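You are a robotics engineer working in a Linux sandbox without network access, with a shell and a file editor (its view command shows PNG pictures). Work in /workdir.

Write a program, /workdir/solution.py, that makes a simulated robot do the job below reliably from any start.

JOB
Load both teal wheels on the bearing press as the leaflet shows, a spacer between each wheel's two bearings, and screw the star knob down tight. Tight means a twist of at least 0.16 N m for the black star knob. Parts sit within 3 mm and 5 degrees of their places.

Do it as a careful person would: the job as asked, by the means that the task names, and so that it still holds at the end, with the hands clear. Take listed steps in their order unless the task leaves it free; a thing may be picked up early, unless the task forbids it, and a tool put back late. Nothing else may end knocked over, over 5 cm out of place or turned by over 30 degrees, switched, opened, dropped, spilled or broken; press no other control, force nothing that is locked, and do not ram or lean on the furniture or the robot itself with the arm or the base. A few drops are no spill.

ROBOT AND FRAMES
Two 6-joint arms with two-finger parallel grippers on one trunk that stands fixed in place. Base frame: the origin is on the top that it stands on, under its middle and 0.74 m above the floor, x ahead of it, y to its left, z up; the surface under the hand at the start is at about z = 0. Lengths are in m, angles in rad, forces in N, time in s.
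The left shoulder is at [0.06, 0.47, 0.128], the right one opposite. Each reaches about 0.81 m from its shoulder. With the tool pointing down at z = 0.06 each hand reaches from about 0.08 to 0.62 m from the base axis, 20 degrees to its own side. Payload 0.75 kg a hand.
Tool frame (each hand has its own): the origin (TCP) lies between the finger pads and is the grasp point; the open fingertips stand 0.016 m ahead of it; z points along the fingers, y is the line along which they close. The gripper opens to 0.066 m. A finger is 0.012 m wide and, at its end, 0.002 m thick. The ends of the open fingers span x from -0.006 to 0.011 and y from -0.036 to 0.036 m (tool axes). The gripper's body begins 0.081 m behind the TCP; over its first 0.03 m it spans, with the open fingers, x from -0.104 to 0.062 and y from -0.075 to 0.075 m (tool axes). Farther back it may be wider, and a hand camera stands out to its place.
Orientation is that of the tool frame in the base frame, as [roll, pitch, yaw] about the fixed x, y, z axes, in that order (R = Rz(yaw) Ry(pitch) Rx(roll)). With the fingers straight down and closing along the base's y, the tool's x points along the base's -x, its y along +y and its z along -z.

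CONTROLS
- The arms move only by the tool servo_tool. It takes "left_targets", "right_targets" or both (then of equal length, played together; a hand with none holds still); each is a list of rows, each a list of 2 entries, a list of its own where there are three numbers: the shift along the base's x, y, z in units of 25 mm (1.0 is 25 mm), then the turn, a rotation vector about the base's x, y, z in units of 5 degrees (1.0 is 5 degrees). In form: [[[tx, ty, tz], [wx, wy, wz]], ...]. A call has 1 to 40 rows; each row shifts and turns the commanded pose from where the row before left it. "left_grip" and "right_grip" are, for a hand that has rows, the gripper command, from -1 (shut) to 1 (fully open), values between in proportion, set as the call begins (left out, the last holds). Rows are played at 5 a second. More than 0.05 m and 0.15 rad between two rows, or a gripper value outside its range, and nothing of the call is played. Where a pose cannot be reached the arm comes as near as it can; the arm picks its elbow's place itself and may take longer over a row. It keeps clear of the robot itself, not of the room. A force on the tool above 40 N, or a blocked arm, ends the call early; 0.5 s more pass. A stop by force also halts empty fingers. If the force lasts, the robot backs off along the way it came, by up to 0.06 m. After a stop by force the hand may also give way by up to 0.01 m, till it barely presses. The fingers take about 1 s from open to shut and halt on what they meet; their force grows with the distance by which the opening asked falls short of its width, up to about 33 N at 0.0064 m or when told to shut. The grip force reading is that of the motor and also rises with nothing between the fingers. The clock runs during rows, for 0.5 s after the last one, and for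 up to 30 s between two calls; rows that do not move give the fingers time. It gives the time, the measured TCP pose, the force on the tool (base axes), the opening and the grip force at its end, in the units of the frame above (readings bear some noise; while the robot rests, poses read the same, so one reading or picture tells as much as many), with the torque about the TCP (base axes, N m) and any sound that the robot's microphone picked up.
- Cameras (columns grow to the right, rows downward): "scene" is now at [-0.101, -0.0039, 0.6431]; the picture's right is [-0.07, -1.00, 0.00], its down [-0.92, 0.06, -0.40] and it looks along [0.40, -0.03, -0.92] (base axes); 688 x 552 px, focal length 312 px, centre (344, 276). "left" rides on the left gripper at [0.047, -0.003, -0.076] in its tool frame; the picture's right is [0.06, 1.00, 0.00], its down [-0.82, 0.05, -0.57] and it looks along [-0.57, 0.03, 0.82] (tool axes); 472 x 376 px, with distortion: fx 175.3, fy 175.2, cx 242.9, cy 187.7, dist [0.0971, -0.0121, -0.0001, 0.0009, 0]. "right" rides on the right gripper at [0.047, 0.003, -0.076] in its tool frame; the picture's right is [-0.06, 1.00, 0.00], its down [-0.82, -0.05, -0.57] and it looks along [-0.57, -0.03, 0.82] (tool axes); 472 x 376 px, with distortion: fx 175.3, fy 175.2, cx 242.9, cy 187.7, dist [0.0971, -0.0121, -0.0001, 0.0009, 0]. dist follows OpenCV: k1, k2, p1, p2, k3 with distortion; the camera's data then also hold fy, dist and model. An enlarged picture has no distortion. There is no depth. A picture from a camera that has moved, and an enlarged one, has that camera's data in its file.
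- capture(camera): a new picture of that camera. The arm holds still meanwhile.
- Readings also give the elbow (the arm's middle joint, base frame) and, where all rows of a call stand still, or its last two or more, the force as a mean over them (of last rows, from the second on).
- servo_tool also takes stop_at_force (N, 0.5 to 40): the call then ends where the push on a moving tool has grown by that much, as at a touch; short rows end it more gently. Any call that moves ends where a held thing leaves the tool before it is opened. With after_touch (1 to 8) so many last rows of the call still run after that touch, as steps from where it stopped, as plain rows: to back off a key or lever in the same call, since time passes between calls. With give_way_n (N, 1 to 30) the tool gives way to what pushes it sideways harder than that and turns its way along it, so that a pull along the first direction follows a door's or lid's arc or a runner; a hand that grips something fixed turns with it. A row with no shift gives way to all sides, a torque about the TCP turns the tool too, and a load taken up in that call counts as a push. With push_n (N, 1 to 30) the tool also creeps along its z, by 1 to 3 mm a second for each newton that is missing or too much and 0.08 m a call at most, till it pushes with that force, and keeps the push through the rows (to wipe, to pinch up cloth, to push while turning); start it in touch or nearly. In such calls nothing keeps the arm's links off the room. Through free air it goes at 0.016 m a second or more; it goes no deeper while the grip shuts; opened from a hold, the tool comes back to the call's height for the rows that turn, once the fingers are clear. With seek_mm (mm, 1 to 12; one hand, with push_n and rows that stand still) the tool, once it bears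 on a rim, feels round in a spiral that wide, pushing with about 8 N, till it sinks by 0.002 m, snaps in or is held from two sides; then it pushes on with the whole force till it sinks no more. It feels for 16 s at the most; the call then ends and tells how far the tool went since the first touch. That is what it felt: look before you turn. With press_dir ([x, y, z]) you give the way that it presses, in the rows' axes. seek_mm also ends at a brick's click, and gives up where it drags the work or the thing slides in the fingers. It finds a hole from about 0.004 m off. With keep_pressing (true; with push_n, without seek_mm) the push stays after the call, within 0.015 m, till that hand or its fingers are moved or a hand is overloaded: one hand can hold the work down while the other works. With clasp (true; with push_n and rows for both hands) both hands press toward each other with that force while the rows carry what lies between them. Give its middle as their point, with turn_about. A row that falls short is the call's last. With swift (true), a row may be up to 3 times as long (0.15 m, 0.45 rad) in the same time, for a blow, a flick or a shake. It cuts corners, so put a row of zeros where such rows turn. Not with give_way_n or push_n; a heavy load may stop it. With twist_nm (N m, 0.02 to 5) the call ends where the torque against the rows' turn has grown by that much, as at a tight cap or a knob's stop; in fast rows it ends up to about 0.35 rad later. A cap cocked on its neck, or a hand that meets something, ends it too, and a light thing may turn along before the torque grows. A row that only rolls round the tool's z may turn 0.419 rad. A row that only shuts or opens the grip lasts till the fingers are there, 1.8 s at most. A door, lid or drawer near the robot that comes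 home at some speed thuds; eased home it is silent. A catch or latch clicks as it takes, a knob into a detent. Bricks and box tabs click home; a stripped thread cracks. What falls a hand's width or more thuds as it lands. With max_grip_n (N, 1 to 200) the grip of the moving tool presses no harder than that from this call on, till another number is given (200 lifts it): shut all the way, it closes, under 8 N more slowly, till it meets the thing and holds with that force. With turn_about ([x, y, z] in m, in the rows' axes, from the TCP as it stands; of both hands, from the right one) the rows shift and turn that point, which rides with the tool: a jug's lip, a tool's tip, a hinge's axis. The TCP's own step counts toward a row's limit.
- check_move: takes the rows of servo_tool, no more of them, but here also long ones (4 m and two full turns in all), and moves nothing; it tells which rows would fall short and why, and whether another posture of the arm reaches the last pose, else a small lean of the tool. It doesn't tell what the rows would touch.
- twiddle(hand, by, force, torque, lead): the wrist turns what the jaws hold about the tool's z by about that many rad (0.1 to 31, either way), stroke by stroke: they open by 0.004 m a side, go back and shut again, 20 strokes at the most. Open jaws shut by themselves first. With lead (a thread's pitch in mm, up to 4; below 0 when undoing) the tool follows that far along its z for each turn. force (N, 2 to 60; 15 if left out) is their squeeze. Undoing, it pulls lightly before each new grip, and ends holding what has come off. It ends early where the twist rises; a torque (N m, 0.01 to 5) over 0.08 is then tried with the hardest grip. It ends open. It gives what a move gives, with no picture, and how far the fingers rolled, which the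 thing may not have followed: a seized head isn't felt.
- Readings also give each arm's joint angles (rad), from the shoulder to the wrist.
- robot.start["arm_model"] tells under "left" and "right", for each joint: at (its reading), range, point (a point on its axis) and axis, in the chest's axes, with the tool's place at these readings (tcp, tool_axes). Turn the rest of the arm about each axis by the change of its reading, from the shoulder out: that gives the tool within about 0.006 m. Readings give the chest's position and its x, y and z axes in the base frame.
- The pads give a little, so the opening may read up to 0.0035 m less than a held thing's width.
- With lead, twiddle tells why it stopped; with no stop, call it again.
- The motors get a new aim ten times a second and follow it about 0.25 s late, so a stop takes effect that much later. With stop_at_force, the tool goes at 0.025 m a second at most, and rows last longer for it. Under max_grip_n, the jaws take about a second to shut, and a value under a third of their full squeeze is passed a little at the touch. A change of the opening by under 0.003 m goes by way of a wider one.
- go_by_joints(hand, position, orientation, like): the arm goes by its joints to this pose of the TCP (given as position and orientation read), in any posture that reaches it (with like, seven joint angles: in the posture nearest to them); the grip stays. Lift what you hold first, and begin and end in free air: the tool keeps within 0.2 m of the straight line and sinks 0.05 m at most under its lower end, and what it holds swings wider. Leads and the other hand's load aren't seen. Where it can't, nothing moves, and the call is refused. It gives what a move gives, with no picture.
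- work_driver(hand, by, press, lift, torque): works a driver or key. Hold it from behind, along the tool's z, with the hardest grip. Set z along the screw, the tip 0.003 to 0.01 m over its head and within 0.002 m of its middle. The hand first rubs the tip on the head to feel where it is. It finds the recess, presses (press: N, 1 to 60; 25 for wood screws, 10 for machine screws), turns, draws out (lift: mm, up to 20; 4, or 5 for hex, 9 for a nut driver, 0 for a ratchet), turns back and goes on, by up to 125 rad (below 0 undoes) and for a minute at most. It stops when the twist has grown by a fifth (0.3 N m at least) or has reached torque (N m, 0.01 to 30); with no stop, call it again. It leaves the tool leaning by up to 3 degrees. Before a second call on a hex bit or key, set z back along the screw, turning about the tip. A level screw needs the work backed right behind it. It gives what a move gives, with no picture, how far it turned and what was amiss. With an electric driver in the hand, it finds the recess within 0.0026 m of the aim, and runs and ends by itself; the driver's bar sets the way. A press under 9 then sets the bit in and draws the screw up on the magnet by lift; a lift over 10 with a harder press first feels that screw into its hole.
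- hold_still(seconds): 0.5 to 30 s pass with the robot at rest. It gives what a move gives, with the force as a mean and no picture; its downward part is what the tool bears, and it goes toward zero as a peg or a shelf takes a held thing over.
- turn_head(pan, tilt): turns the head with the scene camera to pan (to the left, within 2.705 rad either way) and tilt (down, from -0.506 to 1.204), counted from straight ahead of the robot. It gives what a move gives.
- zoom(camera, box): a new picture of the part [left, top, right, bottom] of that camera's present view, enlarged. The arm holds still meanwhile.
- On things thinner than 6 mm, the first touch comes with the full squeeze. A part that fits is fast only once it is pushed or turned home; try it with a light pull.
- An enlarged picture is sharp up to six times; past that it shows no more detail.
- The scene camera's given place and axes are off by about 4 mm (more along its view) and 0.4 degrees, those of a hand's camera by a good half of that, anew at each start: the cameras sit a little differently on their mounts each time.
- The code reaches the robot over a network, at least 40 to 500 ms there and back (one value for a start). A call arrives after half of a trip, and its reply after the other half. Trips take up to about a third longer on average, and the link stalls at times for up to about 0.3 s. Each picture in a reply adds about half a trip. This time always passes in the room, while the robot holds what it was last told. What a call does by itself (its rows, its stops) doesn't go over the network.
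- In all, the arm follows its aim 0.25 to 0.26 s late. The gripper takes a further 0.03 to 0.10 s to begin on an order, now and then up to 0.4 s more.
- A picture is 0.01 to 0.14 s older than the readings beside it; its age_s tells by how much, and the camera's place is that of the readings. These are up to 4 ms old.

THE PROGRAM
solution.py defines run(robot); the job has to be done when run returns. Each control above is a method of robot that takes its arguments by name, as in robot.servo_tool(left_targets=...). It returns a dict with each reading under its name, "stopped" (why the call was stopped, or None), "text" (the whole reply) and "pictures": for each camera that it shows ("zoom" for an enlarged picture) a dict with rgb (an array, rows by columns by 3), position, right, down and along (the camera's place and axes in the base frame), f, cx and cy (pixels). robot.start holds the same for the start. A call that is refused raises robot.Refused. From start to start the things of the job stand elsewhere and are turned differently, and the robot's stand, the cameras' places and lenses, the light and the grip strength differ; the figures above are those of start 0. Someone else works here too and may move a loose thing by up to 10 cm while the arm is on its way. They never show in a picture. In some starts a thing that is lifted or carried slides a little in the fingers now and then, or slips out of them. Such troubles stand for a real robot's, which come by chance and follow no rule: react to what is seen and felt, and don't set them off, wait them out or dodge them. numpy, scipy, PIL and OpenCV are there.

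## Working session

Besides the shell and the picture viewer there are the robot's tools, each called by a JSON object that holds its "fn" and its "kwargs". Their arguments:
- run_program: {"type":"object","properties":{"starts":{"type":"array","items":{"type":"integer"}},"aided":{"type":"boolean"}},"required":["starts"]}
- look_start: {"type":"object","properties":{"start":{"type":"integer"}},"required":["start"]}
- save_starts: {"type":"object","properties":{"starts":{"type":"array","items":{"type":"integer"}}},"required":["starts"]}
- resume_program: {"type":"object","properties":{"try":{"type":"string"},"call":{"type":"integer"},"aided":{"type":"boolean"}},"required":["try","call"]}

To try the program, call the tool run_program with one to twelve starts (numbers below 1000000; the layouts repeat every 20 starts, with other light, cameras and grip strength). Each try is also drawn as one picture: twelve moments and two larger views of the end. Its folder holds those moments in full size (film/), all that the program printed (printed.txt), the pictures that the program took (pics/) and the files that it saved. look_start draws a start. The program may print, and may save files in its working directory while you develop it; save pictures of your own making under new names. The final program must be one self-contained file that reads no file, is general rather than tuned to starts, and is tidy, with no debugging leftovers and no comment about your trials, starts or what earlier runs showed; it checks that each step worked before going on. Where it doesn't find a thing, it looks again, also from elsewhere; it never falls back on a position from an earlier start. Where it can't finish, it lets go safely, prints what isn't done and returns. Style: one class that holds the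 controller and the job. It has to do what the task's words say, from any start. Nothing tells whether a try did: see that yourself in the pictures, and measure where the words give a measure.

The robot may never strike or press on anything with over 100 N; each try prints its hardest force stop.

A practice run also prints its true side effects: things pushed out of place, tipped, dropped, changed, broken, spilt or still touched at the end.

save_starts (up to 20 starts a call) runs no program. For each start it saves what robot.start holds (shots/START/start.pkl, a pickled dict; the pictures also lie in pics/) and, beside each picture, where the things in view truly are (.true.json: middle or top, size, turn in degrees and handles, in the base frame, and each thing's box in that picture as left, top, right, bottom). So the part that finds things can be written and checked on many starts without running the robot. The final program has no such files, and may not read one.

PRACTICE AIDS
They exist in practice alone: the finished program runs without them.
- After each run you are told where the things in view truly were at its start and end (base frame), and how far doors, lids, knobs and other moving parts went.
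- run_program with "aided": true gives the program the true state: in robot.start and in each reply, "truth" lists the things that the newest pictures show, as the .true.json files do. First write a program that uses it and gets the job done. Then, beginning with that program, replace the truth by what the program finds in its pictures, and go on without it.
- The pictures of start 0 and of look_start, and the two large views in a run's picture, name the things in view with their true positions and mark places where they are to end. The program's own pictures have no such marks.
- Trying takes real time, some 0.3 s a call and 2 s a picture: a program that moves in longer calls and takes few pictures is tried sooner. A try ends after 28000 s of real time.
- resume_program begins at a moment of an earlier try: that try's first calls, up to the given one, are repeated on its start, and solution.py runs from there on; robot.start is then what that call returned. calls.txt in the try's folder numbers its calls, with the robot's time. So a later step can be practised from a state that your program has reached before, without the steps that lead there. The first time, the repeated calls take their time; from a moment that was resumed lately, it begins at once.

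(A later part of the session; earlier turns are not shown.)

View /workdir/m.png

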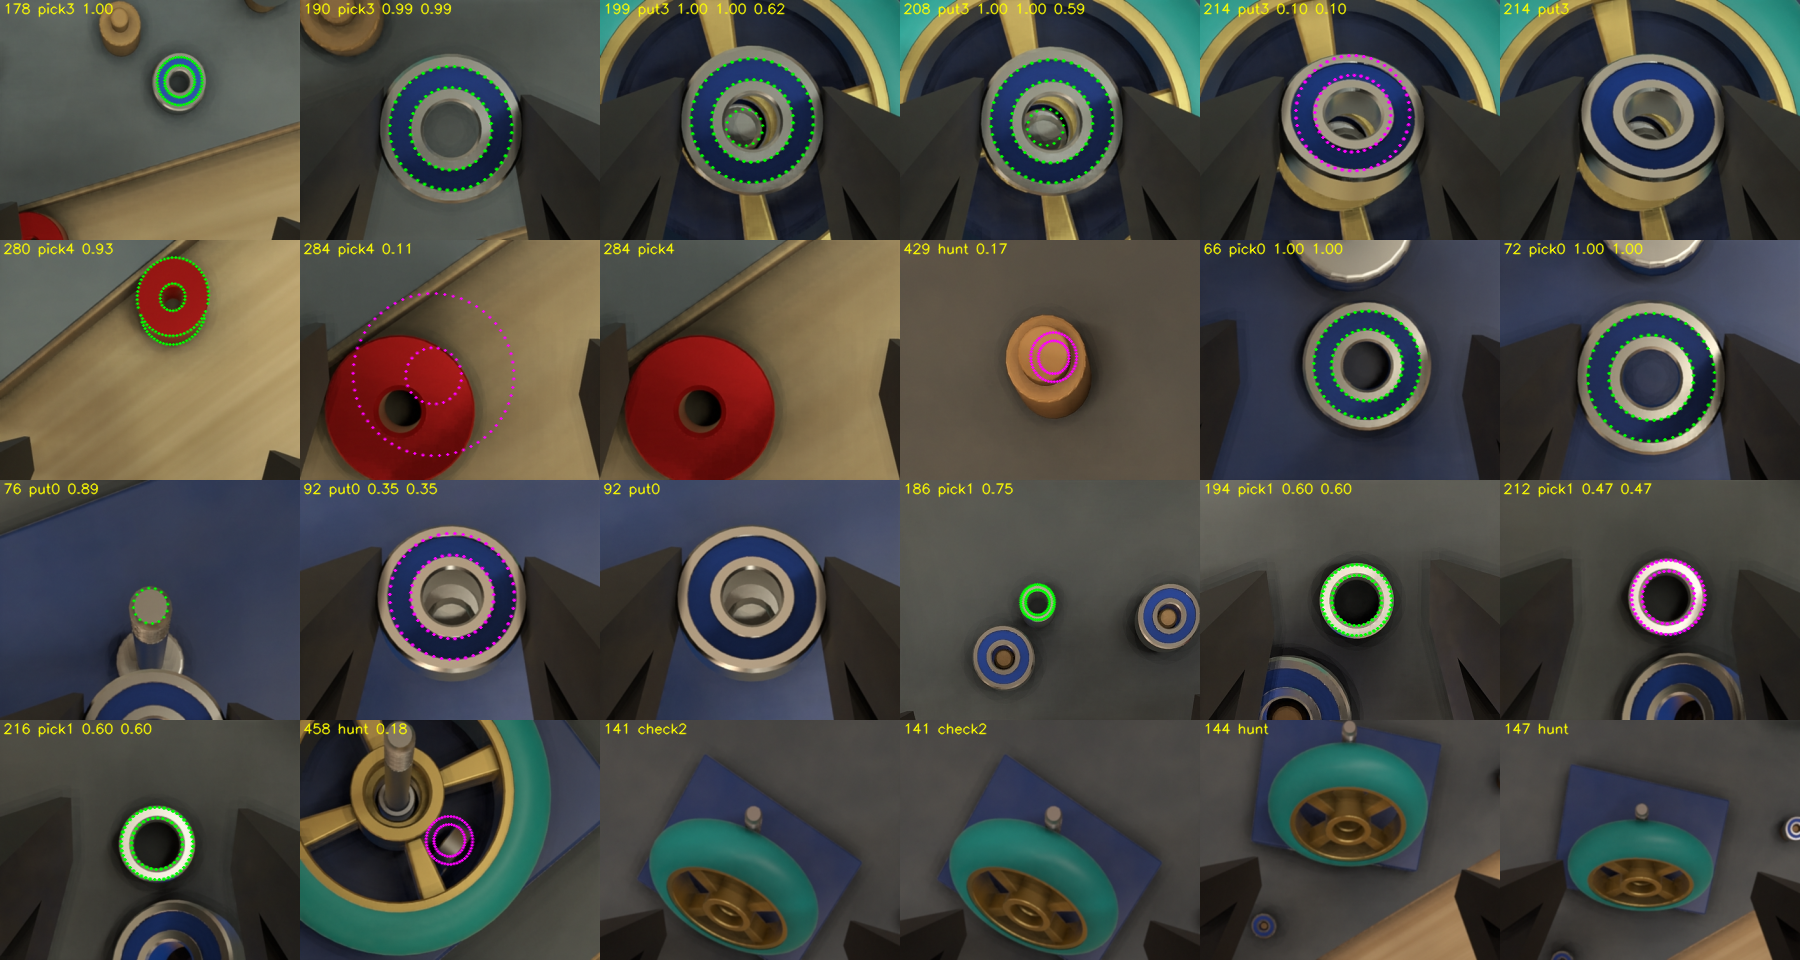

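```bash
cd /workdir && wc -l src/*.py && cat build.sh && cat src/a_head.py src/b_motion.py
```

```text
  178 src/a_head.py
  226 src/b_motion.py
  218 src/c_vision.py
  154 src/d_survey.py
  410 src/e_job.py
  166 src/f_work.py
    4 src/z_run.py
 1356 total
#!/bin/bash
cd /workdir
if [ -n "$1" ]; then cat src/[a-y]_*.py dev/devtail.py dev/$1.py > solution.py; else cat src/*.py > solution.py; fi
python3 -m py_compile solution.py
"""Loads two wheels, with their bearings, spacers and drifts, on the bearing press and tightens the knob.

The hands lean so that their cameras look straight down through the hole of the part they hold.
Each part is centred on the rod's tip by sight, led down the rod and checked where it comes to lie.
"""
import cv2
import numpy as np
from scipy import ndimage
from scipy.spatial.transform import Rotation

MM = 1e-3
DEG = np.pi / 180
UP = np.array([0.0, 0.0, 1.0])
HANDS = ("left", "right")
JOINTS = [0, 1, 3, 4, 5, 6]  # the arm's joints that move

# Colour weights: an edge is where the weighted colour drops on the way out of a shape.
LIGHT = np.array([0.5, 0.5, 0.5])
BLUE = np.array([-1.0, 0.0, 1.0])
RED = np.array([1.0, -1.0, 0.0])
ANY = np.zeros(3)  # a change of colour either way

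# The leaflet's order, and how high each part's top lies over the press's collar when it is home.
ORDER = ("bearing", "spacer", "wheel", "bearing", "drift") * 2 + ("knob",)
HOME = np.array([7, 17, 24, 24, 38, 45, 55, 62, 62, 76, 92]) * MM
ROLLERS = ("bearing", "spacer", "drift")  # these may come to lie on their side
ROD = 86.5 * MM  # from the collar to the rod's tip
PITCH = 1.25 * MM
LOBE = 60 * DEG  # from one of the knob's lobes to the next
TIGHT = 0.16  # N m
BOARD = np.array([320, 880, 12]) * MM
COLLAR = BOARD[2] + 30.5 * MM
FOOT = BOARD[2] + 16 * MM  # the top of the press's foot
PEG = BOARD[2] + 10 * MM  # the shoulder of a peg


def sizes(**millimetres):
    return {kind: size * MM for kind, size in millimetres.items()}


RADIUS = sizes(wheel=54, drift=14.7, bearing=11, spacer=6.25, knob=20, peg=11)
HEIGHT = sizes(wheel=24, drift=14, bearing=7, spacer=10, knob=16)
BORE = sizes(wheel=8, drift=4.4, bearing=4.05, spacer=4.1)
LYING = sizes(wheel=52, drift=22, bearing=29, spacer=32, knob=32, peg=24)  # about how high the tops lie in the kit
WIDTH = sizes(wheel=32, drift=29.4, bearing=22, spacer=12.5, knob=35)  # between the fingers
DEPTH = sizes(wheel=9, drift=9, bearing=6, spacer=8.5, knob=10)  # of the fingertips under the top
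GIRTH = 3 * MM  # of the fingertips under the axis of a part on its side

# How a thing's top looks from above: its tone, a radius that has it, radii that lack it and the grain (mm),
# and the least contrast that counts.
PATTERN = {
    "bearing": (lambda rgb: tint(rgb, BLUE), 7.5, (10.2, 4.8), 0.6, 0.35),
    "spacer": (lambda rgb: np.log(rgb.mean(-1) + 0.08), 5.1, (7.6, 2.8), 0.5, 0.2),
    "wheel": (lambda rgb: tint(rgb, -RED), 47, (37, 64), 2.0, 0.3),
    "drift": (lambda rgb: tint(rgb, RED), 9, (24,), 1.5, 0.6),
    "knob": (lambda rgb: -np.log(np.minimum(rgb.max(-1) + np.ptp(rgb, axis=-1), 0.4) + 0.08), 11, (27,), 1.5, 0.2),
    "steel": (lambda rgb: np.log(rgb.min(-1) + 0.08), 3, (10,), 0.6, 0.15),
    "seal": (lambda rgb: tint(rgb, BLUE), 6.8, (14,), 0.8, 0.2),
    "hole": (lambda rgb: -np.log(rgb.mean(-1) + 0.03), 2.5, (7.5,), 0.7, 0.15),
    "collar": (lambda rgb: -np.maximum(tint(rgb, BLUE), 0), 8, (13.5, 20), 1.0, 0.06),
    "peg": (lambda rgb: tint(rgb, -BLUE), 7, (14, 20), 1.0, 0.25),
}
CLUES = {"bearing": ("seal", "steel"), "spacer": ("steel",)}  # for a part that leans or lies on its side

FINGERTIP = np.array([2.7, 0.0, 15.3]) * MM  # middle between the fingers' ends, tool axes
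LEAN = 27 * DEG  # at this lean the hand's camera stands straight above the fingertips
TRAVEL = 0.19  # with the TCP this high, the hand and what it holds pass over everything
TAKE_UP = np.array([6.5, 32, 15, 5, 5, 5]) * 1e-3  # a little more than each joint's play by friction, rad


def unit(v):
    return v / np.linalg.norm(v, axis=-1, keepdims=True)


def flat(v):
    return v * [1, 1, 0]


def turn(vector):
    return cv2.Rodrigues(np.asarray(vector, float))[0]


def turn_of(rot):
    return Rotation.from_matrix(rot).as_rotvec()


def turn_onto(a, b):
    """The least rotation that takes the unit vector a to b."""
    axis = np.cross(a, b)
    return turn(axis * np.arctan2(np.linalg.norm(axis), a @ b) / max(np.linalg.norm(axis), 1e-12))


def angle(a, b):
    return np.arccos(np.clip(a @ b, -1, 1))


def heading(azimuth):
    return np.array([np.cos(azimuth), np.sin(azimuth), 0.0])


def tool_axes(azimuth, lean):
    """Fingers down, the camera's side towards the azimuth, the wrist leaning away from it."""
    x = np.cos(lean) * heading(azimuth) + np.sin(lean) * UP
    z = np.sin(lean) * heading(azimuth) - np.cos(lean) * UP
    return np.stack([x, np.cross(z, x), z], axis=1)


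def on_side(axes):
    return abs(axes[2, 2]) < 0.5


def stood_up(axes):
    return turn_onto(axes[:, 2], UP) @ axes


def tint(rgb, colour):
    return rgb @ colour / (rgb.mean(-1) + 0.15)


def crossing(rays):
    """The point nearest to all the rays, each given as (eye, a point on it)."""
    across = [np.eye(3) - np.outer(unit(point - eye), unit(point - eye)) for eye, point in rays]
    return np.linalg.solve(sum(across), sum(m @ eye for m, (eye, _) in zip(across, rays)))


def at_height(eye, point, z):
    return eye + (point - eye) * (z - eye[2]) / (point[2] - eye[2])


def plane(around, ticks_x, ticks_y):
    return around + np.stack(np.meshgrid(ticks_x, ticks_y, [0.0], indexing="ij"), axis=-1)[:, :, 0]


def project(view, points):
    seen = (points - view["eye"]) @ view["axes"]
    xy = seen[..., :2] / np.maximum(seen[..., 2:], 1e-3)
    r2 = np.minimum((xy ** 2).sum(-1, keepdims=True), 4)
    return view["centre"] + view["f"] * xy * (1 + r2 * (view["dist"][0] + r2 * view["dist"][1]))


def sample(image, pixels):
    u, v = np.moveaxis(pixels.astype(np.float32), -1, 0)
    return cv2.remap(image, u, v, cv2.INTER_LINEAR, borderMode=cv2.BORDER_REPLICATE)


def in_picture(view, pixels):
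    return ((pixels > 2) & (pixels < np.array(view["image"].shape[1::-1]) - 3)).all(-1)


def arc(radius, z, colour, count=48, start=0.0, sweep=2 * np.pi):
    """Edge points (place, direction, colour) round a part's axis; lengths in mm."""
    a = start + (np.arange(count) + 0.5) * sweep / count
    out = np.stack([np.cos(a), np.sin(a), 0 * a], axis=1)
    return np.hstack([(radius * out + z * UP) * MM, np.cross(UP, out), np.tile(colour, (count, 1))])


def line(a, b, colour, count):
    """Edge points from a to b (mm), the shape lying to the left."""
    a, b = np.asarray(a, float), np.asarray(b, float)
    places = a + np.linspace(0.12, 0.88, count)[:, None] * (b - a)
    return np.hstack([places * MM, np.tile(unit(b - a), (count, 1)), np.tile(colour, (count, 1))])


def prism(place, top, radius=0.0, half=(0, 0), yaw=0.0):
    """An upright obstacle: a box with these half sides, widened by a radius."""
    return [place[0], place[1], top, radius, half[0], half[1], yaw]


def gripper_points(gap):
    """Points on the gripper in its own axes, each with the room it should be given."""
    points = [[2.7 + side * (6 + 0.33 * s), sign * (gap / 2 / MM + 2 + 0.42 * s), 16 - s, 3]
              for s in (0, 4, 8, 14, 22, 32, 44) for side in (-1, 0, 1) for sign in (-1, 1)]
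    points += [[x, y, -70, 14] for x in np.linspace(-45, 62, 5) for y in np.linspace(-82, 82, 8)]
    points += [[x, y, z, 14] for x in np.linspace(-135, -60, 4) for y in (-25, 0, 25) for z in (-95, -130, -165)]
    points += [[0, 0, z, 55] for z in (-140, -180, -220)]
    return np.array(points) * MM


class WheelPress:
    """Controller and job. A pose is (position, axes); a part's pose is that of the middle of its top."""

    def __init__(self, robot):
        self.robot = robot
        self.state = robot.start
        self.scene = robot.start["pictures"]["scene"]
        self.level = {hand: np.eye(3) for hand in HANDS}  # turns the tool's axes as read into the true ones
        self.kit_level = dict(self.level)  # the level that holds over the kit
        self.rod = {}  # for each hand: the rod's tip as it sees it, the level there, and how far off to aim
        self.things = []  # what lies about: kind, place and axes
        self.phantoms = []  # places where the scene camera showed a part, but a closer look didn't
        self.press, self.board = None, None
        self.loaded = 0  # how many parts are on the rod
        self.hand, self.hold = None, None  # the hand that took the next part, and that part's pose in its axes
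        self.left_at = None  # where that part was dropped or set down
        self.tried = []  # hand, place and azimuth of the grasps tried for it
        self.troubles = 0  # how often this step has failed
        self.aim = {}  # the joint angles at which the present command lets each arm come to rest
        self.arm, self.mount = {}, {}
        for hand in HANDS:
            model = robot.start["arm_model"][hand]
            chest = np.array(robot.start["chest position"])
            self.arm[hand] = {
                "at": np.array(model["at"])[JOINTS],
                "range": np.array(model["range"])[JOINTS],
                "point": np.array(model["point"])[JOINTS] + chest,
                "axis": unit(np.array(model["axis"])[JOINTS]),
                "tcp": np.array(model["tcp"]) + chest,
                "axes": turn(turn_of(np.array(model["tool_axes"]).T)),
            }
            place, axes = self.reading(hand)
            eye, eye_axes = self.camera_pose(robot.start["pictures"][hand])
            self.mount[hand] = {"told": axes.T @ (eye - place), "eye": axes.T @ (eye - place), "axes": axes.T @ eye_axes}
            self.aim[hand] = self.joints(hand)

    # ---------------------------------------------------------------- kinematics

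    def call(self, name, **arguments):
        reply = getattr(self.robot, name)(**arguments)
        if "left_position" in reply:
            self.state = reply
        return reply

    def reading(self, hand):
        return (np.array(self.state[hand + "_position"]),
                Rotation.from_euler("xyz", self.state[hand + "_orientation"]).as_matrix())

    def pose(self, hand):
        place, axes = self.reading(hand)
        return place, self.level[hand] @ axes

    def gap(self, hand):
        return self.state[hand + "_finger_gap"]

    def shoulder(self, hand):
        return self.arm[hand]["point"][1]

    def sense(self, hand):
        """The arms are mirror images: 1 if the last joint rolls a hanging tool clockwise, else -1."""
        return np.sign(self.arm[hand]["axis"][0, 2])

    def forward(self, hand, joints):
        """The tool's pose as it would be read at these joint angles, and the arm's Jacobian."""
        arm = self.arm[hand]
        rot, move, axes, points = np.eye(3), np.zeros(3), [], []
        for axis, point, change in zip(arm["axis"], arm["point"], joints - arm["at"]):
            axes.append(rot @ axis)
            points.append(rot @ point + move)
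            step = turn(axis * change)
            move, rot = move + rot @ (point - step @ point), rot @ step
        place = rot @ arm["tcp"] + move
        return place, rot @ arm["axes"], np.hstack([np.cross(axes, place - np.array(points)), axes]).T

    def inverse(self, hand, place, axes, joints):
        """Joint angles near the given ones for a pose as read, and how far they miss it."""
        joints = np.array(joints, float)
        for _ in range(30):
            here, here_axes, jacobian = self.forward(hand, joints)
            miss = np.r_[place - here, turn_of(axes @ here_axes.T)]
            if np.abs(miss).max() < 1e-6:
                break
            step = np.linalg.solve(jacobian.T @ jacobian + 1e-6 * np.eye(6), jacobian.T @ miss)
            joints += step * min(1, 0.5 / np.abs(step).max())
        return joints, np.abs(miss).max()

    def joints(self, hand):
        return self.inverse(hand, *self.reading(hand), np.array(self.state[hand + "_joint angles"])[JOINTS])[0]

    def posture(self, hand, place, axes, near=None):
        """Joint angles for a true pose, with the wrist unflipped; None where the arm can't take it."""
        axes = self.level[hand].T @ axes
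        arm = self.arm[hand]
        if near is None:
            out = flat(place - 0.2 * axes[:, 2] - self.shoulder(hand))
            swing = np.arctan2(out[1], out[0])
            roll = np.angle(np.exp(1j * (np.arctan2(-axes[1, 0], -axes[0, 0]) - swing)))
            near = np.array([swing, 0.3, 1.2, 0, 1.6, -roll])
            near[[0, 5]] *= self.sense(hand)
        joints, miss = self.inverse(hand, place, axes, near)
        inside = (joints > arm["range"][:, 0] + 0.06) & (joints < arm["range"][:, 1] - 0.06)
        return joints if miss < 1e-4 and inside.all() else None

    # ---------------------------------------------------------------- motion

    def aimed_pose(self, hand):
        place, axes, _ = self.forward(hand, self.aim[hand])
        return place, self.level[hand] @ axes

    def rows(self, hand, path, heights=()):
        """The rows for a list of joint angles; heights replace those of the path's first poses."""
        place, axes, _ = self.forward(hand, self.aim[hand])
        rows = []
        for index, joints in enumerate(path):
            new_place, new_axes, _ = self.forward(hand, joints)
            if index < len(heights):
                new_place[2] = heights[index]
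            rows.append([((new_place - place) / 0.025).tolist(), (turn_of(new_axes @ axes.T) / (5 * DEG)).tolist()])
            place, axes = new_place, new_axes
        return rows

    def play(self, hand, path, heights=(), gap=None, **options):
        """Leads the arm along a path; returns whether it ran to the end."""
        rows = self.rows(hand, path, heights)
        if gap is not None:
            options[hand + "_grip"] = float(np.clip(gap / 0.033 - 1, -1, 1))
        for first in range(0, len(rows), 40):
            reply = self.call("servo_tool", **{hand + "_targets": rows[first:first + 40]}, **options)
            if reply["stopped"] or "out of reach" in reply["text"]:
                self.aim[hand] = self.joints(hand)
                return not reply["stopped"]
        self.aim[hand] = path[-1]
        return True

    def sweep(self, hand, start, end):
        """An eased path between two postures, and heights that change evenly along it."""
        poses = [self.forward(hand, joints) for joints in np.linspace(start, end, 9)]
        rows = 8 * max(max(np.linalg.norm(b[0] - a[0]) / 0.035, np.linalg.norm(turn_of(b[1] @ a[1].T)) / 0.12)
                       for a, b in zip(poses, poses[1:]))
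        pace = np.r_[0.5, np.ones(int(rows + 0.5)), 0.5]
        share = np.cumsum(pace) / pace.sum()
        return [start + s * (end - start) for s in share], poses[0][0][2] + share * (poses[-1][0][2] - poses[0][0][2])

    def reach_for(self, hand, place, axes):
        here, here_axes = self.aimed_pose(hand)
        nearby = np.linalg.norm(place - here) < 0.12 and np.linalg.norm(turn_of(axes @ here_axes.T)) < 0.3
        joints = self.posture(hand, place, axes, self.aim[hand] if nearby else None)
        if joints is None:
            raise RuntimeError("a pose is out of the arm's reach")
        return joints

    def move(self, hand, place, axes=None, within=None, gap=None):
        """Goes to a pose through free air, and again till the TCP reads within a distance of it sideways.
        Every joint ends the move turning as in a descent, so that friction always acts alike."""
        axes = self.aimed_pose(hand)[1] if axes is None else axes
        joints = self.reach_for(hand, place, axes)
        descent = np.linalg.solve(self.forward(hand, joints)[2], [0, 0, -1, 0, 0, 0])
        back = TAKE_UP * np.where(descent > -0.2, 1, -1)
        for _ in range(4):
            far = np.abs(joints - self.aim[hand]).max() > 0.15
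            path, heights = self.sweep(hand, self.aim[hand], joints - back)
            if within:
                path += [joints - share * back for share in (1, 0.5, 0.15, 0, 0)]
            if not self.play(hand, path, heights, gap):
                raise RuntimeError("the arm was stopped on its way")
            if not within:
                return
            miss = self.pose(hand)[0] - place
            self.aim[hand] = joints + (self.joints(hand) - joints) * (1 if far or np.linalg.norm(miss) > 3 * MM else 0.6)
            if np.linalg.norm(flat(miss)) < within and abs(miss[2]) < within + 1.5 * MM:
                return

    def follow(self, hand, places, axes, **options):
        """Leads the TCP through places, one a row. Returns whether it ran through."""
        path = [self.aim[hand]]
        for place in places:
            path.append(self.posture(hand, place, axes, path[-1]))
            if path[-1] is None:
                raise RuntimeError("a pose is out of the arm's reach")
        return self.play(hand, path[1:] + path[-1:], **options)

    def glide(self, hand, way, speed, touch=None):
        """A straight move; with touch, it ends where the force grows by that much. Returns whether it ran through."""
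        place, axes = self.aimed_pose(hand)
        places = np.linspace(place, place + way, int(np.linalg.norm(way) / (0.2 * speed)) + 2)[1:]
        return self.follow(hand, places, axes, **({"stop_at_force": touch} if touch else {}))

    def grip(self, hand, gap):
        self.play(hand, [self.aim[hand]] * 5, gap=gap)

    def rise(self, hand):
        climb = TRAVEL - self.pose(hand)[0][2]
        if climb > 0.03 and not self.glide(hand, UP * (climb + 0.01), 0.1):
            raise RuntimeError("the hand was stopped as it rose")

    def detour(self, hand, joints):
        """The postures to pass on the way to another, so that wide turns are made clear of pole and leaflet."""
        rolls = self.aim[hand][5], joints[5]
        if np.ptp(rolls) < 1.2:
            return []
        middle = np.array([0.25, 0.5 * self.shoulder(hand)[1], TRAVEL + 0.04])
        return [np.r_[self.reach_for(hand, middle, tool_axes(np.pi, 0))[:5], roll] for roll in rolls]

    def travel(self, hand, place, axes, within=None, gap=None):
        """Goes to a pose by way of the free air over the bench."""
        self.rise(hand)
        above = np.r_[place[:2], max(place[2], TRAVEL)]
        for joints in self.detour(hand, self.reach_for(hand, above, axes)):
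            if not self.play(hand, *self.sweep(hand, self.aim[hand], joints)):
                raise RuntimeError("the arm was stopped on its way")
        self.move(hand, above, axes, gap=gap)
        if within:
            self.move(hand, place, axes, within)

    def allowed(self, hand, postures):
        """Whether the arm keeps clear of the robot itself as it travels to the first posture and on to the others."""
        stops = [self.aim[hand], *self.detour(hand, postures[0]), *postures]
        path = [joints for a, b in zip(stops, stops[1:]) for joints in np.linspace(a, b, 7)[1:]]
        return "every row is in reach" in self.call("check_move", **{hand + "_targets": self.rows(hand, path)})["text"]

    def park(self, hand):
        side = np.sign(self.shoulder(hand)[1])
        place = np.array([0.33, 0.44 * side, 0.24])
        if np.linalg.norm(self.pose(hand)[0] - place) > 0.04:
            self.travel(hand, place, tool_axes(0.6 * side, LEAN))
```

```bash
cd /workdir && cat src/c_vision.py
```

```text
    # ---------------------------------------------------------------- seeing

    @staticmethod
    def camera_pose(picture):
        axes = np.stack([picture["right"], picture["down"], picture["along"]], axis=1)
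        return np.array(picture["position"], float), turn(turn_of(axes))

    def view_of(self, camera, picture, tool=None):
        """A picture with its camera's true pose; that of a hand also tells the tool's pose."""
        eye, axes = self.camera_pose(picture)
        if camera in HANDS:
            mount = self.mount[camera]
            if tool is None:
                read = axes @ mount["axes"].T
                tool = eye - read @ mount["told"], self.level[camera] @ read
            eye, axes = tool[0] + tool[1] @ mount["eye"], tool[1] @ mount["axes"]
        return {"picture": picture, "image": picture["rgb"].astype(np.float32) / 255, "eye": eye, "axes": axes,
                "tool": tool, "f": picture["f"], "centre": np.array([picture["cx"], picture["cy"]]) - 0.5,
                "dist": picture.get("dist", (0, 0))}

    def look(self, camera, point, radius):
        """An enlarged picture of all within a radius of a point."""
        if camera in HANDS:
            whole = self.view_of(camera, self.robot.start["pictures"][camera], self.pose(camera))
        else:
            whole = self.view_of(camera, self.scene)
        size = np.array(whole["image"].shape[1::-1])
        across = whole["axes"].T[:2] * radius
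        corners = project(whole, point + np.vstack([across, -across]))
        half = size / 2 * np.clip((np.ptp(corners, axis=0) / size).max(), 1 / 6, 0.9)
        middle = np.clip(corners.mean(0), half, size - half)
        reply = self.call("zoom", camera=camera, box=np.r_[middle - half, middle + half].tolist())
        return self.view_of(camera, reply["pictures"]["zoom"])

    @staticmethod
    def outline(kind, eye):
        """The edges that a thing shows to an eye at this place in its own frame."""
        if kind == "collar":
            return arc(10.5, -0.2, -BLUE)
        if kind in ROLLERS and abs(eye[2] + HEIGHT[kind] / 2) < 0.55 * np.linalg.norm(eye[:2]):
            radius, height = RADIUS[kind] / MM, HEIGHT[kind] / MM
            half = np.arccos(RADIUS[kind] / np.linalg.norm(eye[:2]))
            first = np.arctan2(eye[1], eye[0]) - half
            flanks = [radius * heading(a) for a in (first, first + 2 * half)]
            return np.vstack([line(flank, flank - height * UP, ANY, 12) for flank in flanks]
                             + [arc(radius, z, ANY, 18, first, 2 * half) for z in (0, -height)])
        if kind == "bearing":
            return np.vstack([arc(9.0, 0, BLUE), arc(6.0, 0, -BLUE, 36)])
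        if kind == "spacer":
            return np.vstack([arc(6.25, -0.15, LIGHT), arc(4.45, -0.25, -LIGHT, 32)])
        if kind == "wheel":
            return np.vstack([arc(40.0, -0.4, RED, 64), arc(16.0, 0, LIGHT, 32)])
        if kind == "drift":
            top, hole, depth, colour = arc(14.7, -0.2, RED, 60), arc(5.1, 0, ANY, 24), 13.6 * MM, RED
        else:
            star = [radius * heading((60 * lobe + a) * DEG)
                    for lobe in range(6) for radius, a in ((19.2, 0), (18.1, 9), (14.7, 30), (18.1, 51))]
            top = np.vstack([line(p, q, ANY, round(np.linalg.norm(q - p) / 1.6)) for p, q in zip(star, star[1:] + star[:1])])
            hole, depth, colour = arc(4.6, 0, -LIGHT, 24), 10.7 * MM, -LIGHT
        # Where a side shows, the outline runs along its foot, and its top edge lies within the shape.
        side = ((eye - top[:, :3]) * np.cross(top[:, 3:6], UP)).sum(1) > 0
        foot, brow = top[side], top[side]
        foot[:, 2] -= depth
        foot[:, 6:], brow[:, 6:] = colour, ANY
        seen = foot[:, :3] + (eye - foot[:, :3]) * depth / (eye[2] + depth)
        rim = top[:, :2].astype(np.float32) * 1000
        clear = np.array([cv2.pointPolygonTest(rim, tuple(p[:2] * 1000), True) for p in seen])
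        return np.vstack([top[~side], foot[clear < 0], brow[clear < -1], hole])

    @staticmethod
    def find_edges(view, points, tangents, colours, reach):
        """For each model point: pixels to the best edge across it, its strength, and pixels per metre."""
        pixels = project(view, points)
        slopes = np.stack([(project(view, points + 1e-5 * e) - pixels) / 1e-5 for e in np.eye(3)], axis=-1)
        along = unit(np.einsum("nij,nj->ni", slopes, tangents))
        out = along[:, ::-1] * [-1, 1]
        steps = np.arange(-reach - 1, reach + 1.01, 0.5)
        track = pixels[:, None] + steps[None, :, None] * out[:, None]
        profile = sum(sample(view["image"], track + side * along[:, None]) for side in (-1.5, 0, 1.5)) / 3
        change = -2 * ndimage.gaussian_filter1d(profile, 1.6, axis=1, order=1, mode="nearest")
        drop = np.where(colours.any(1)[:, None], np.einsum("nsc,nc->ns", change, colours), np.linalg.norm(change, axis=2))
        peaks = (drop[:, 2:-2] >= drop[:, 1:-3]) & (drop[:, 2:-2] > drop[:, 3:-1])
        merit = peaks * drop[:, 2:-2] * (1 - 0.3 * (steps[2:-2] / reach) ** 2)
        best, row = merit.argmax(1) + 2, np.arange(len(points))
        a, b, c = drop[row, best - 1], drop[row, best], drop[row, best + 1]
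        offset = steps[best] + np.clip(0.25 * (a - c) / np.minimum(a - 2 * b + c, -1e-9), -0.25, 0.25)
        return offset, b * (merit.max(1) > 0) * in_picture(view, pixels), np.einsum("ni,nij->nj", out, slopes)

    def fit(self, view, shape, place, axes, reach=12, loose=(5, 5, 5), tilt=10, twist=0.1):
        """Draws a shape's edges onto those in a picture. Loose (mm), tilt and twist (degrees) say how
        far it may be from the given pose. Returns the pose and the share of its edges that were found."""
        spread = np.r_[np.array(loose) * MM, tilt * DEG, tilt * DEG, twist * DEG]
        moved, start = np.zeros(6), axes
        faint = 0.03 if isinstance(shape, str) and shape != "knob" else 0.015  # dark things have weak edges
        for reach in [max(2, round(reach * share)) for share in (1, 0.7, 0.45, 0.3, 0.15, 0)]:
            edges = self.outline(shape, axes.T @ (view["eye"] - place)) if isinstance(shape, str) else shape
            levers = edges[:, :3] @ axes.T
            offset, strength, slope = self.find_edges(view, place + levers, edges[:, 3:6] @ axes.T, edges[:, 6:], reach)
            effect = np.hstack([slope, np.cross(levers, slope) @ start]) * spread
            step = np.zeros(6)
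            for width in reach * np.array([1.6, 1.0, 0.7, 0.5]):
                weight = np.clip(strength / faint, 0, 1) ** 2 * np.clip(1 - ((offset - effect @ step) / width) ** 2, 0, 1) ** 2
                noise = reach / 2
                step = np.linalg.solve(effect.T @ (effect * weight[:, None]) + noise ** 2 * np.eye(6),
                                       effect.T @ (weight * offset) - noise ** 2 * moved)
            moved += step
            place = place + (step * spread)[:3]
            axes = turn(start @ (step * spread)[3:]) @ axes
        return place, axes, np.mean((strength > 0.5 * faint) & (np.abs(offset - effect @ step) < 1))

    def search(self, view, kind, around, span):
        """Places at the height of a point, and within a span of it, that look like a thing's top; best first."""
        tone, on, off, grain, least = PATTERN[kind]
        cell = grain * MM
        pad = int(max(off) * MM / cell) + 2
        ticks = [np.arange(-int(s / cell) - pad, int(s / cell) + pad + 1) * cell for s in np.broadcast_to(span, 2)]
        grid = plane(around, *ticks)
        pixels = project(view, grid)
        scale = view["f"] * cell / np.linalg.norm(view["eye"] - around)
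        top = tone(sample(cv2.GaussianBlur(view["image"], (0, 0), max(0.5 * scale, 0.3)), pixels)).astype(np.float32)
        top[~in_picture(view, pixels)] = np.nan

        def ring(radius, direction):
            i, j = pad + np.round(radius * MM / cell * heading(direction)[:2]).astype(int)
            return top[i:i + top.shape[0] - 2 * pad, j:j + top.shape[1] - 2 * pad]

        contrasts = [ring(on, a) - np.max([ring(radius, a) for radius in off], axis=0) for a in np.arange(16) * np.pi / 8]
        score = np.sort(np.nan_to_num(contrasts), axis=0)[3:10].mean(0)
        peaks = np.argwhere((score == ndimage.maximum_filter(score, 2 * int(on * MM / cell) + 1)) & (score > least))
        peaks = sorted(peaks, key=lambda ij: -score[tuple(ij)])
        return [(grid[i + pad, j + pad], score[i, j]) for i, j in peaks]

    def clues(self, view, kind, around, span):
        """As search, but with the places too where such a thing may lean or lie on its side."""
        return sorted(((place, score * (1 if pattern == kind else 0.5)) for pattern in (kind, *CLUES.get(kind, ()))
                       for place, score in self.search(view, pattern, around, span)), key=lambda hit: -hit[1])

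    def examine(self, view, kind, place, axes=np.eye(3)):
        """The pose that best explains the thing at a place, be it upright, leaning or on its side,
        and the share of its edges that were found."""
        reach = 0.25 * min(RADIUS[kind], 0.02 + 0.02 * (kind == "wheel")) * view["f"] / np.linalg.norm(view["eye"] - place) + 3
        starts = [(place, np.eye(3), 3), (place, axes, 3 if kind == "spacer" else 20)]
        for step in range(6):
            leaning, lying = turn(heading(step * 60 * DEG) * 32 * DEG), turn(heading(step * 30 * DEG) * 90 * DEG)
            if kind != "spacer":
                starts.append((place + (kind == "drift") * HEIGHT[kind] / 2 * flat(leaning[:, 2]), leaning, 20))
            if kind in ROLLERS:
                middle = at_height(view["eye"], place, place[2] - HEIGHT[kind] + RADIUS[kind])
                starts.append((middle + HEIGHT[kind] / 2 * lying[:, 2], lying, 15))
        if kind == "knob":
            places = [place] + [hole for hole, _ in self.search(view, "hole", place, 0.016)[:1]]
            starts = [(place, axes @ turn(UP * twist * DEG), tilt)
                      for place in places for _, axes, tilt in starts for twist in (0, 20, 40)]
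        options = {"loose": (10, 10, 15), "twist": 20 if kind == "knob" else 0.1}
        fits = [(self.fit(view, kind, place, axes, reach, tilt=tilt, **options), tilt) for place, axes, tilt in starts]
        fits.sort(key=lambda fit: -fit[0][2])
        fits = [self.fit(view, kind, *found[:2], reach / 2, tilt=tilt, **options)
                for found, tilt in fits[:4] + [fit for fit in fits if fit[1] == 3][:1]]
        return max(fits, key=lambda found: found[2] + 0.08 * (found[1][2, 2] > np.cos(6 * DEG)))

    @staticmethod
    def colour_at(view, place, radius):
        """The middling colour on a level circle round a place; the radius in mm."""
        return np.median(sample(view["image"], project(view, place + arc(radius, 0, ANY)[None, :, :3]))[0], axis=0)

    def calibrate_camera(self, hand):
        """Finds where the hand's camera truly sits, from the open fingertips in its picture."""
        place, axes = self.pose(hand)
        view = self.look(hand, place + axes @ FINGERTIP, 0.04)
        y = self.gap(hand) / 2 / MM - 0.2
        corners = np.array([[11.1, y + 7.6, 0.3], [7.55, y + 2.2, 15.3], [7.55, y, 15.3], [-2.15, y, 15.3], [-6.9, y + 1.3, 0.3]])
        pairs = [(0, 1), (2, 3), (3, 4)]
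        edges = np.vstack([line(corners[a], corners[b], -LIGHT, 14) for a, b in pairs]
                          + [line(corners[b] * [1, -1, 1], corners[a] * [1, -1, 1], -LIGHT, 14) for a, b in pairs])
        place, axes = view["tool"]
        found, _, share = self.fit(view, edges, place, axes, reach=30, loose=(4, 4, 4), tilt=0.05)
        if share > 0.6:
            self.mount[hand]["eye"] = self.mount[hand]["eye"] - axes.T @ (found - place)
        return share > 0.6

    def find_tip(self, view, guess, span, hole=None):
        """The rod's tip within a span of a guess and at its height, and how clearly it shows.
        With hole (kind and place of a held part), only what shows through that part's bore counts."""
        cell, pad = 0.1 * MM, 50
        half = int(span / cell) + pad
        ticks = np.arange(-half, half + 1) * cell
        grid = plane(guess, ticks, ticks)
        top = np.log(sample(view["image"], project(view, grid)) + 0.15).transpose(2, 0, 1).copy()
        clear = np.ones(grid.shape[:2], np.float32)
        sight = view["eye"] - guess
        if hole:
            kind, place = hole
            for middle in (place, place - HEIGHT[kind] * UP):
                passing = grid + (view["eye"] - grid) * (middle - guess)[2] / sight[2]
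                clear *= np.linalg.norm(passing - middle, axis=-1) < BORE[kind] - 0.35 * MM
        gx, gy = (ndimage.gaussian_filter(top, (0, 1, 1), order=order) for order in ((0, 1, 0), (0, 0, 1)))
        score = 0
        for a in np.arange(40) * np.pi / 20:
            x, y = heading(a)[:2].astype(np.float32)
            across, along = x * gx + y * gy, x * gy - y * gx
            skew = 1.5 * np.abs(along).max(0)
            # The cone below the flat end is darker, in some colour, than both that end and what lies behind.
            for radius, depth, step in ((3.1 * MM, 0, -across), (3.9 * MM, 2 * MM, across)):
                edge = np.maximum(step.max(0), -0.5 * step.min(0))
                edge = np.tanh(np.maximum(edge - skew, 0) / 0.036) * clear
                spot = radius * heading(a) * (1 - depth / sight[2]) + sight * depth / sight[2]
                i, j = np.clip(pad + np.round(spot[:2] / cell).astype(int), 0, 2 * pad)
                score = score + edge[i:i + len(ticks) - 2 * pad, j:j + len(ticks) - 2 * pad] / 80
        i, j = np.unravel_index(score.argmax(), score.shape)
        return grid[i + pad, j + pad], score[i, j]

    @staticmethod
    def spoke_azimuth(view, place):
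        a = np.arange(120) * np.pi / 60
        ring = np.stack([np.cos(a), np.sin(a), 0 * a], axis=1) * np.array([23, 26, 29])[:, None, None] * MM
        gold = (sample(view["image"], project(view, place - 5.5 * MM * UP + ring)) @ [1, 0.5, -1]).mean(0)
        return np.angle(gold @ np.exp(4j * a)) / 4
```

```bash
cd /workdir && cat src/d_survey.py
```

```text
    # ---------------------------------------------------------------- the bench

    def survey(self):
        """Parks the hands and maps board, press and loose things with the scene camera."""
        for hand in HANDS:
            self.park(hand)
        self.scene = self.call("capture", camera="scene")["pictures"]["scene"]
        whole = self.view_of("scene", self.scene)
        self.map_bench(whole)
        hits = []
        for x in (0.15, 0.38):
            for y in (-0.33, 0, 0.33):
                view = self.look("scene", np.array([x, y, 0.02]), 0.16)
                for rank, kind in enumerate(LYING):
                    hits += [(rank, -score, kind, place, view)
                             for place, score in self.search(view, kind, np.array([x, y, LYING[kind]]), (0.12, 0.17))]
        self.things = []
        for _, _, kind, place, view in sorted(hits, key=lambda hit: hit[:2]):
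            if (self.hides(self.press["place"], 0.065 if self.loaded > 2 else 0.02, view["eye"], place)
                    or not self.on_bench(place)
                    or any(np.linalg.norm(flat(place - other["place"])) < RADIUS[other["kind"]] + 0.008
                           for other in self.things)):
                continue
            axes = np.eye(3)
            if not self.missing(kind) or any(np.linalg.norm(flat(place - other)) < 0.015 for other in self.phantoms):
                kind = "peg"
            elif kind in ("drift", "knob"):
                found, seen, share = self.examine(view, kind, place)
                if share < 0.45:
                    continue
                if not on_side(seen):
                    place, axes = at_height(view["eye"], found, place[2]), seen
            self.things.append({"kind": kind, "place": place, "axes": axes})

    def missing(self, kind):
        """Whether more parts of a kind are still to be loaded than are on the map."""
        return ORDER[self.loaded:].count(kind) > sum(thing["kind"] == kind for thing in self.things)

    def on_bench(self, place):
        return abs(place[1]) < 0.485 and place[0] < self.board[0] + BOARD[0] / 2 - 0.015

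    @staticmethod
    def hides(collar, radius, eye, place):
        """Whether the line of sight to a place passes the rod within a radius."""
        return any(np.linalg.norm(at_height(eye, place, collar[2] + rise) - collar - rise * UP) < radius
                   for rise in np.linspace(0, ROD, 12))

    def map_bench(self, view):
        """Finds the grey board on the wooden table, and the press's blue foot."""
        xs, ys = np.arange(0.05, 0.5, 0.002), np.arange(-0.55, 0.55, 0.002)
        grid = plane(np.zeros(3), xs, ys)
        yellow = tint(sample(view["image"], project(view, grid + BOARD[2] * UP)), -BLUE)
        middle = yellow[:, abs(ys) < 0.3]
        grey = yellow < (np.median(middle[:15]) + np.median(middle[80:190])) / 2
        near = np.argmax(grey[:, abs(ys) < 0.3].mean(1) > 0.5)
        across = ys[grey[near + 5:near + 120].mean(0) > 0.75]
        self.board = np.array([xs[near] + BOARD[0] / 2, np.median(across), BOARD[2]])
        top = sample(view["image"], project(view, grid + 0.028 * UP))
        cold = (tint(top, BLUE) > 0.25) & (grid[..., 0] < xs[near] + BOARD[0])  # the foot, and the wheels on it
        blue = ndimage.binary_opening(cold & (tint(top, BLUE + RED) > 0.12), iterations=2)
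        labels, _ = ndimage.label(ndimage.binary_dilation(ndimage.binary_opening(cold, iterations=2), iterations=5))
        if not blue.any():
            raise RuntimeError("the press isn't to be seen")
        foot = blue & (labels == 1 + np.bincount(labels[blue])[1:].argmax())
        middle, sides, yaw = cv2.minAreaRect(grid[foot][:, :2].astype(np.float32))
        self.press = {"place": np.r_[middle, COLLAR], "half": np.array(sides) / 2, "yaw": yaw * DEG}

    def floors(self):
        """What a part may lie on besides the table: the board, the press's foot and the wheels on the rod."""
        press = self.press
        wheels = [prism(press["place"], COLLAR + top, RADIUS["wheel"])
                  for kind, top in zip(ORDER[:self.loaded], HOME) if kind == "wheel"]
        return [prism(self.board, BOARD[2], half=BOARD[:2] / 2),
                prism(press["place"], FOOT, half=press["half"], yaw=press["yaw"])] + wheels

    def floor_at(self, place):
        return max([0] + [floor[2] for floor in self.floors() if self.crowding(flat(place)[None], 0, np.array([floor]))])

    def obstacles(self, target=None, offset=np.zeros(3)):
        """All that stands on the bench but the target, moved by the offset of a hand's view from the map."""
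        collar = self.press["place"]
        prisms = self.floors() + [prism(self.board + [BOARD[0] / 2 + 0.11, 0, 0], 0.27, half=(0.1, 0.22)),
                                  prism(collar, COLLAR + ROD, 0.006),
                                  prism(collar, COLLAR + np.r_[0, HOME][self.loaded], RADIUS["drift"])]
        prisms += [prism(thing["place"], thing["place"][2] + 0.004, RADIUS[thing["kind"]])
                   for thing in self.things if thing is not target]
        prisms = np.array(prisms)
        prisms[:, :2] += offset[:2]
        fixed = [prism((0, 0), 0, 2.0), prism((-0.02, 0), 0.7, 0.05)]
        for side in (-1, 1):
            fixed += [prism((0.06, 0.47 * side), 0.03, 0.11), prism((0.06, 0.47 * side), 0.2, 0.07),
                      prism((0.4, 0.6 * side), 0.11, half=(0.25, 0.11))]
        return np.vstack([prisms, fixed])

    @staticmethod
    def crowding(points, room, prisms):
        """How far points, each with the room it should have, reach into the obstacles; summed over those."""
        x, y, top, radius, half_x, half_y, yaw = prisms.T[:, :, None]
        dx, dy = points[:, 0] - x, points[:, 1] - y
        u, v = abs(dx * np.cos(yaw) + dy * np.sin(yaw)) - half_x, abs(dy * np.cos(yaw) - dx * np.sin(yaw)) - half_y
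        beside = np.hypot(np.maximum(u, 0), np.maximum(v, 0)) + np.minimum(np.maximum(u, v), 0) - radius
        return np.maximum(room - np.maximum(beside, points[:, 2] - top), 0).max(1).sum()

    def outward(self, hand, place):
        """The azimuth for the camera that suits the wrist best at a place."""
        out = place - self.shoulder(hand)
        return np.arctan2(out[1], out[0]) + 0.5 * np.sign(self.shoulder(hand)[1])

    @staticmethod
    def grasp_point(kind, lean):
        """Where the middle of a part's top is to lie, in the tool's axes."""
        point = FINGERTIP + DEPTH[kind] * tool_axes(0, lean).T @ UP
        return point if lean else point * UP  # on the wrist's axis, to be turned

    @staticmethod
    def lookout(thing, tool):
        """Where the TCP stands to look at a thing from above and a little aside."""
        axis = thing["axes"][:, 2]
        forward = tool[:, 2] - (tool[:, 2] @ axis) * axis
        return thing["place"] - tool @ FINGERTIP + 0.06 * axis - 0.1 * forward

    def grasps(self, hand, thing, lean, prisms, near=None):
        """Yields (cost, azimuth, tool axes, postures on the way) for the grasps in the arm's reach;
        first those with the most room, the least turning and no failure behind them."""
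        kind, place, axes = thing["kind"], thing["place"], thing["axes"]
        tilt = turn_onto(UP, axes[:, 2])
        near = self.outward(hand, place) if near is None else near
        own = tilt.T @ axes[:, 0]
        own = np.arctan2(own[1], own[0])
        start, count = {"wheel": (own + np.pi / 4, 4), "knob": (own, 6)}.get(kind, (own, 2) if "lying" in thing else (near, 24))
        closing, wide = gripper_points(WIDTH[kind] + 0.012), gripper_points(0.066)
        failed = [azimuth for who, where, azimuth in self.tried if who == hand and np.linalg.norm(flat(where - place)) < 0.025]
        choices = []
        for azimuth in start + np.arange(count) * 2 * np.pi / count:
            tool = tilt @ tool_axes(azimuth, lean)
            tcp = place - tool @ self.grasp_point(kind, lean)
            points = np.vstack([tcp + closing[:, :3] @ tool.T, self.lookout(thing, tool) + wide[:, :3] @ tool.T])
            cost = (self.crowding(points, np.tile(wide[:, 3], 2), prisms) / MM + 6 * abs(tool[2, 1])
                    + angle(heading(azimuth), heading(near)) + 10 * max(angle(tool[:, 2], -UP) - LEAN, 0)
                    + sum(2 + 3 * (angle(heading(azimuth), heading(other)) < 0.6) for other in failed))
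            choices.append((cost + 10 * np.linalg.norm(flat(place - self.shoulder(hand))), azimuth, tool, tcp))
        for cost, azimuth, tool, tcp in sorted(choices, key=lambda choice: choice[0]):
            postures = [self.posture(hand, spot, tool)
                        for spot in (np.r_[tcp[:2], TRAVEL + 0.015], self.lookout(thing, tool), tcp - 0.008 * UP)]
            if all(joints is not None and abs(joints[5]) < 2.9 and joints[2] < 2.7 for joints in postures):
                yield cost, azimuth, tool, postures

    def plan_grasp(self, hand, thing, lean, prisms, near=None):
        """Azimuth and tool axes of the best grasp that the robot's own body allows."""
        for _, azimuth, tool, postures in self.grasps(hand, thing, lean, prisms, near):
            if self.allowed(hand, postures):
                return azimuth, tool
        raise RuntimeError(f"the {hand} hand has no way to take the {thing['kind']}")
```

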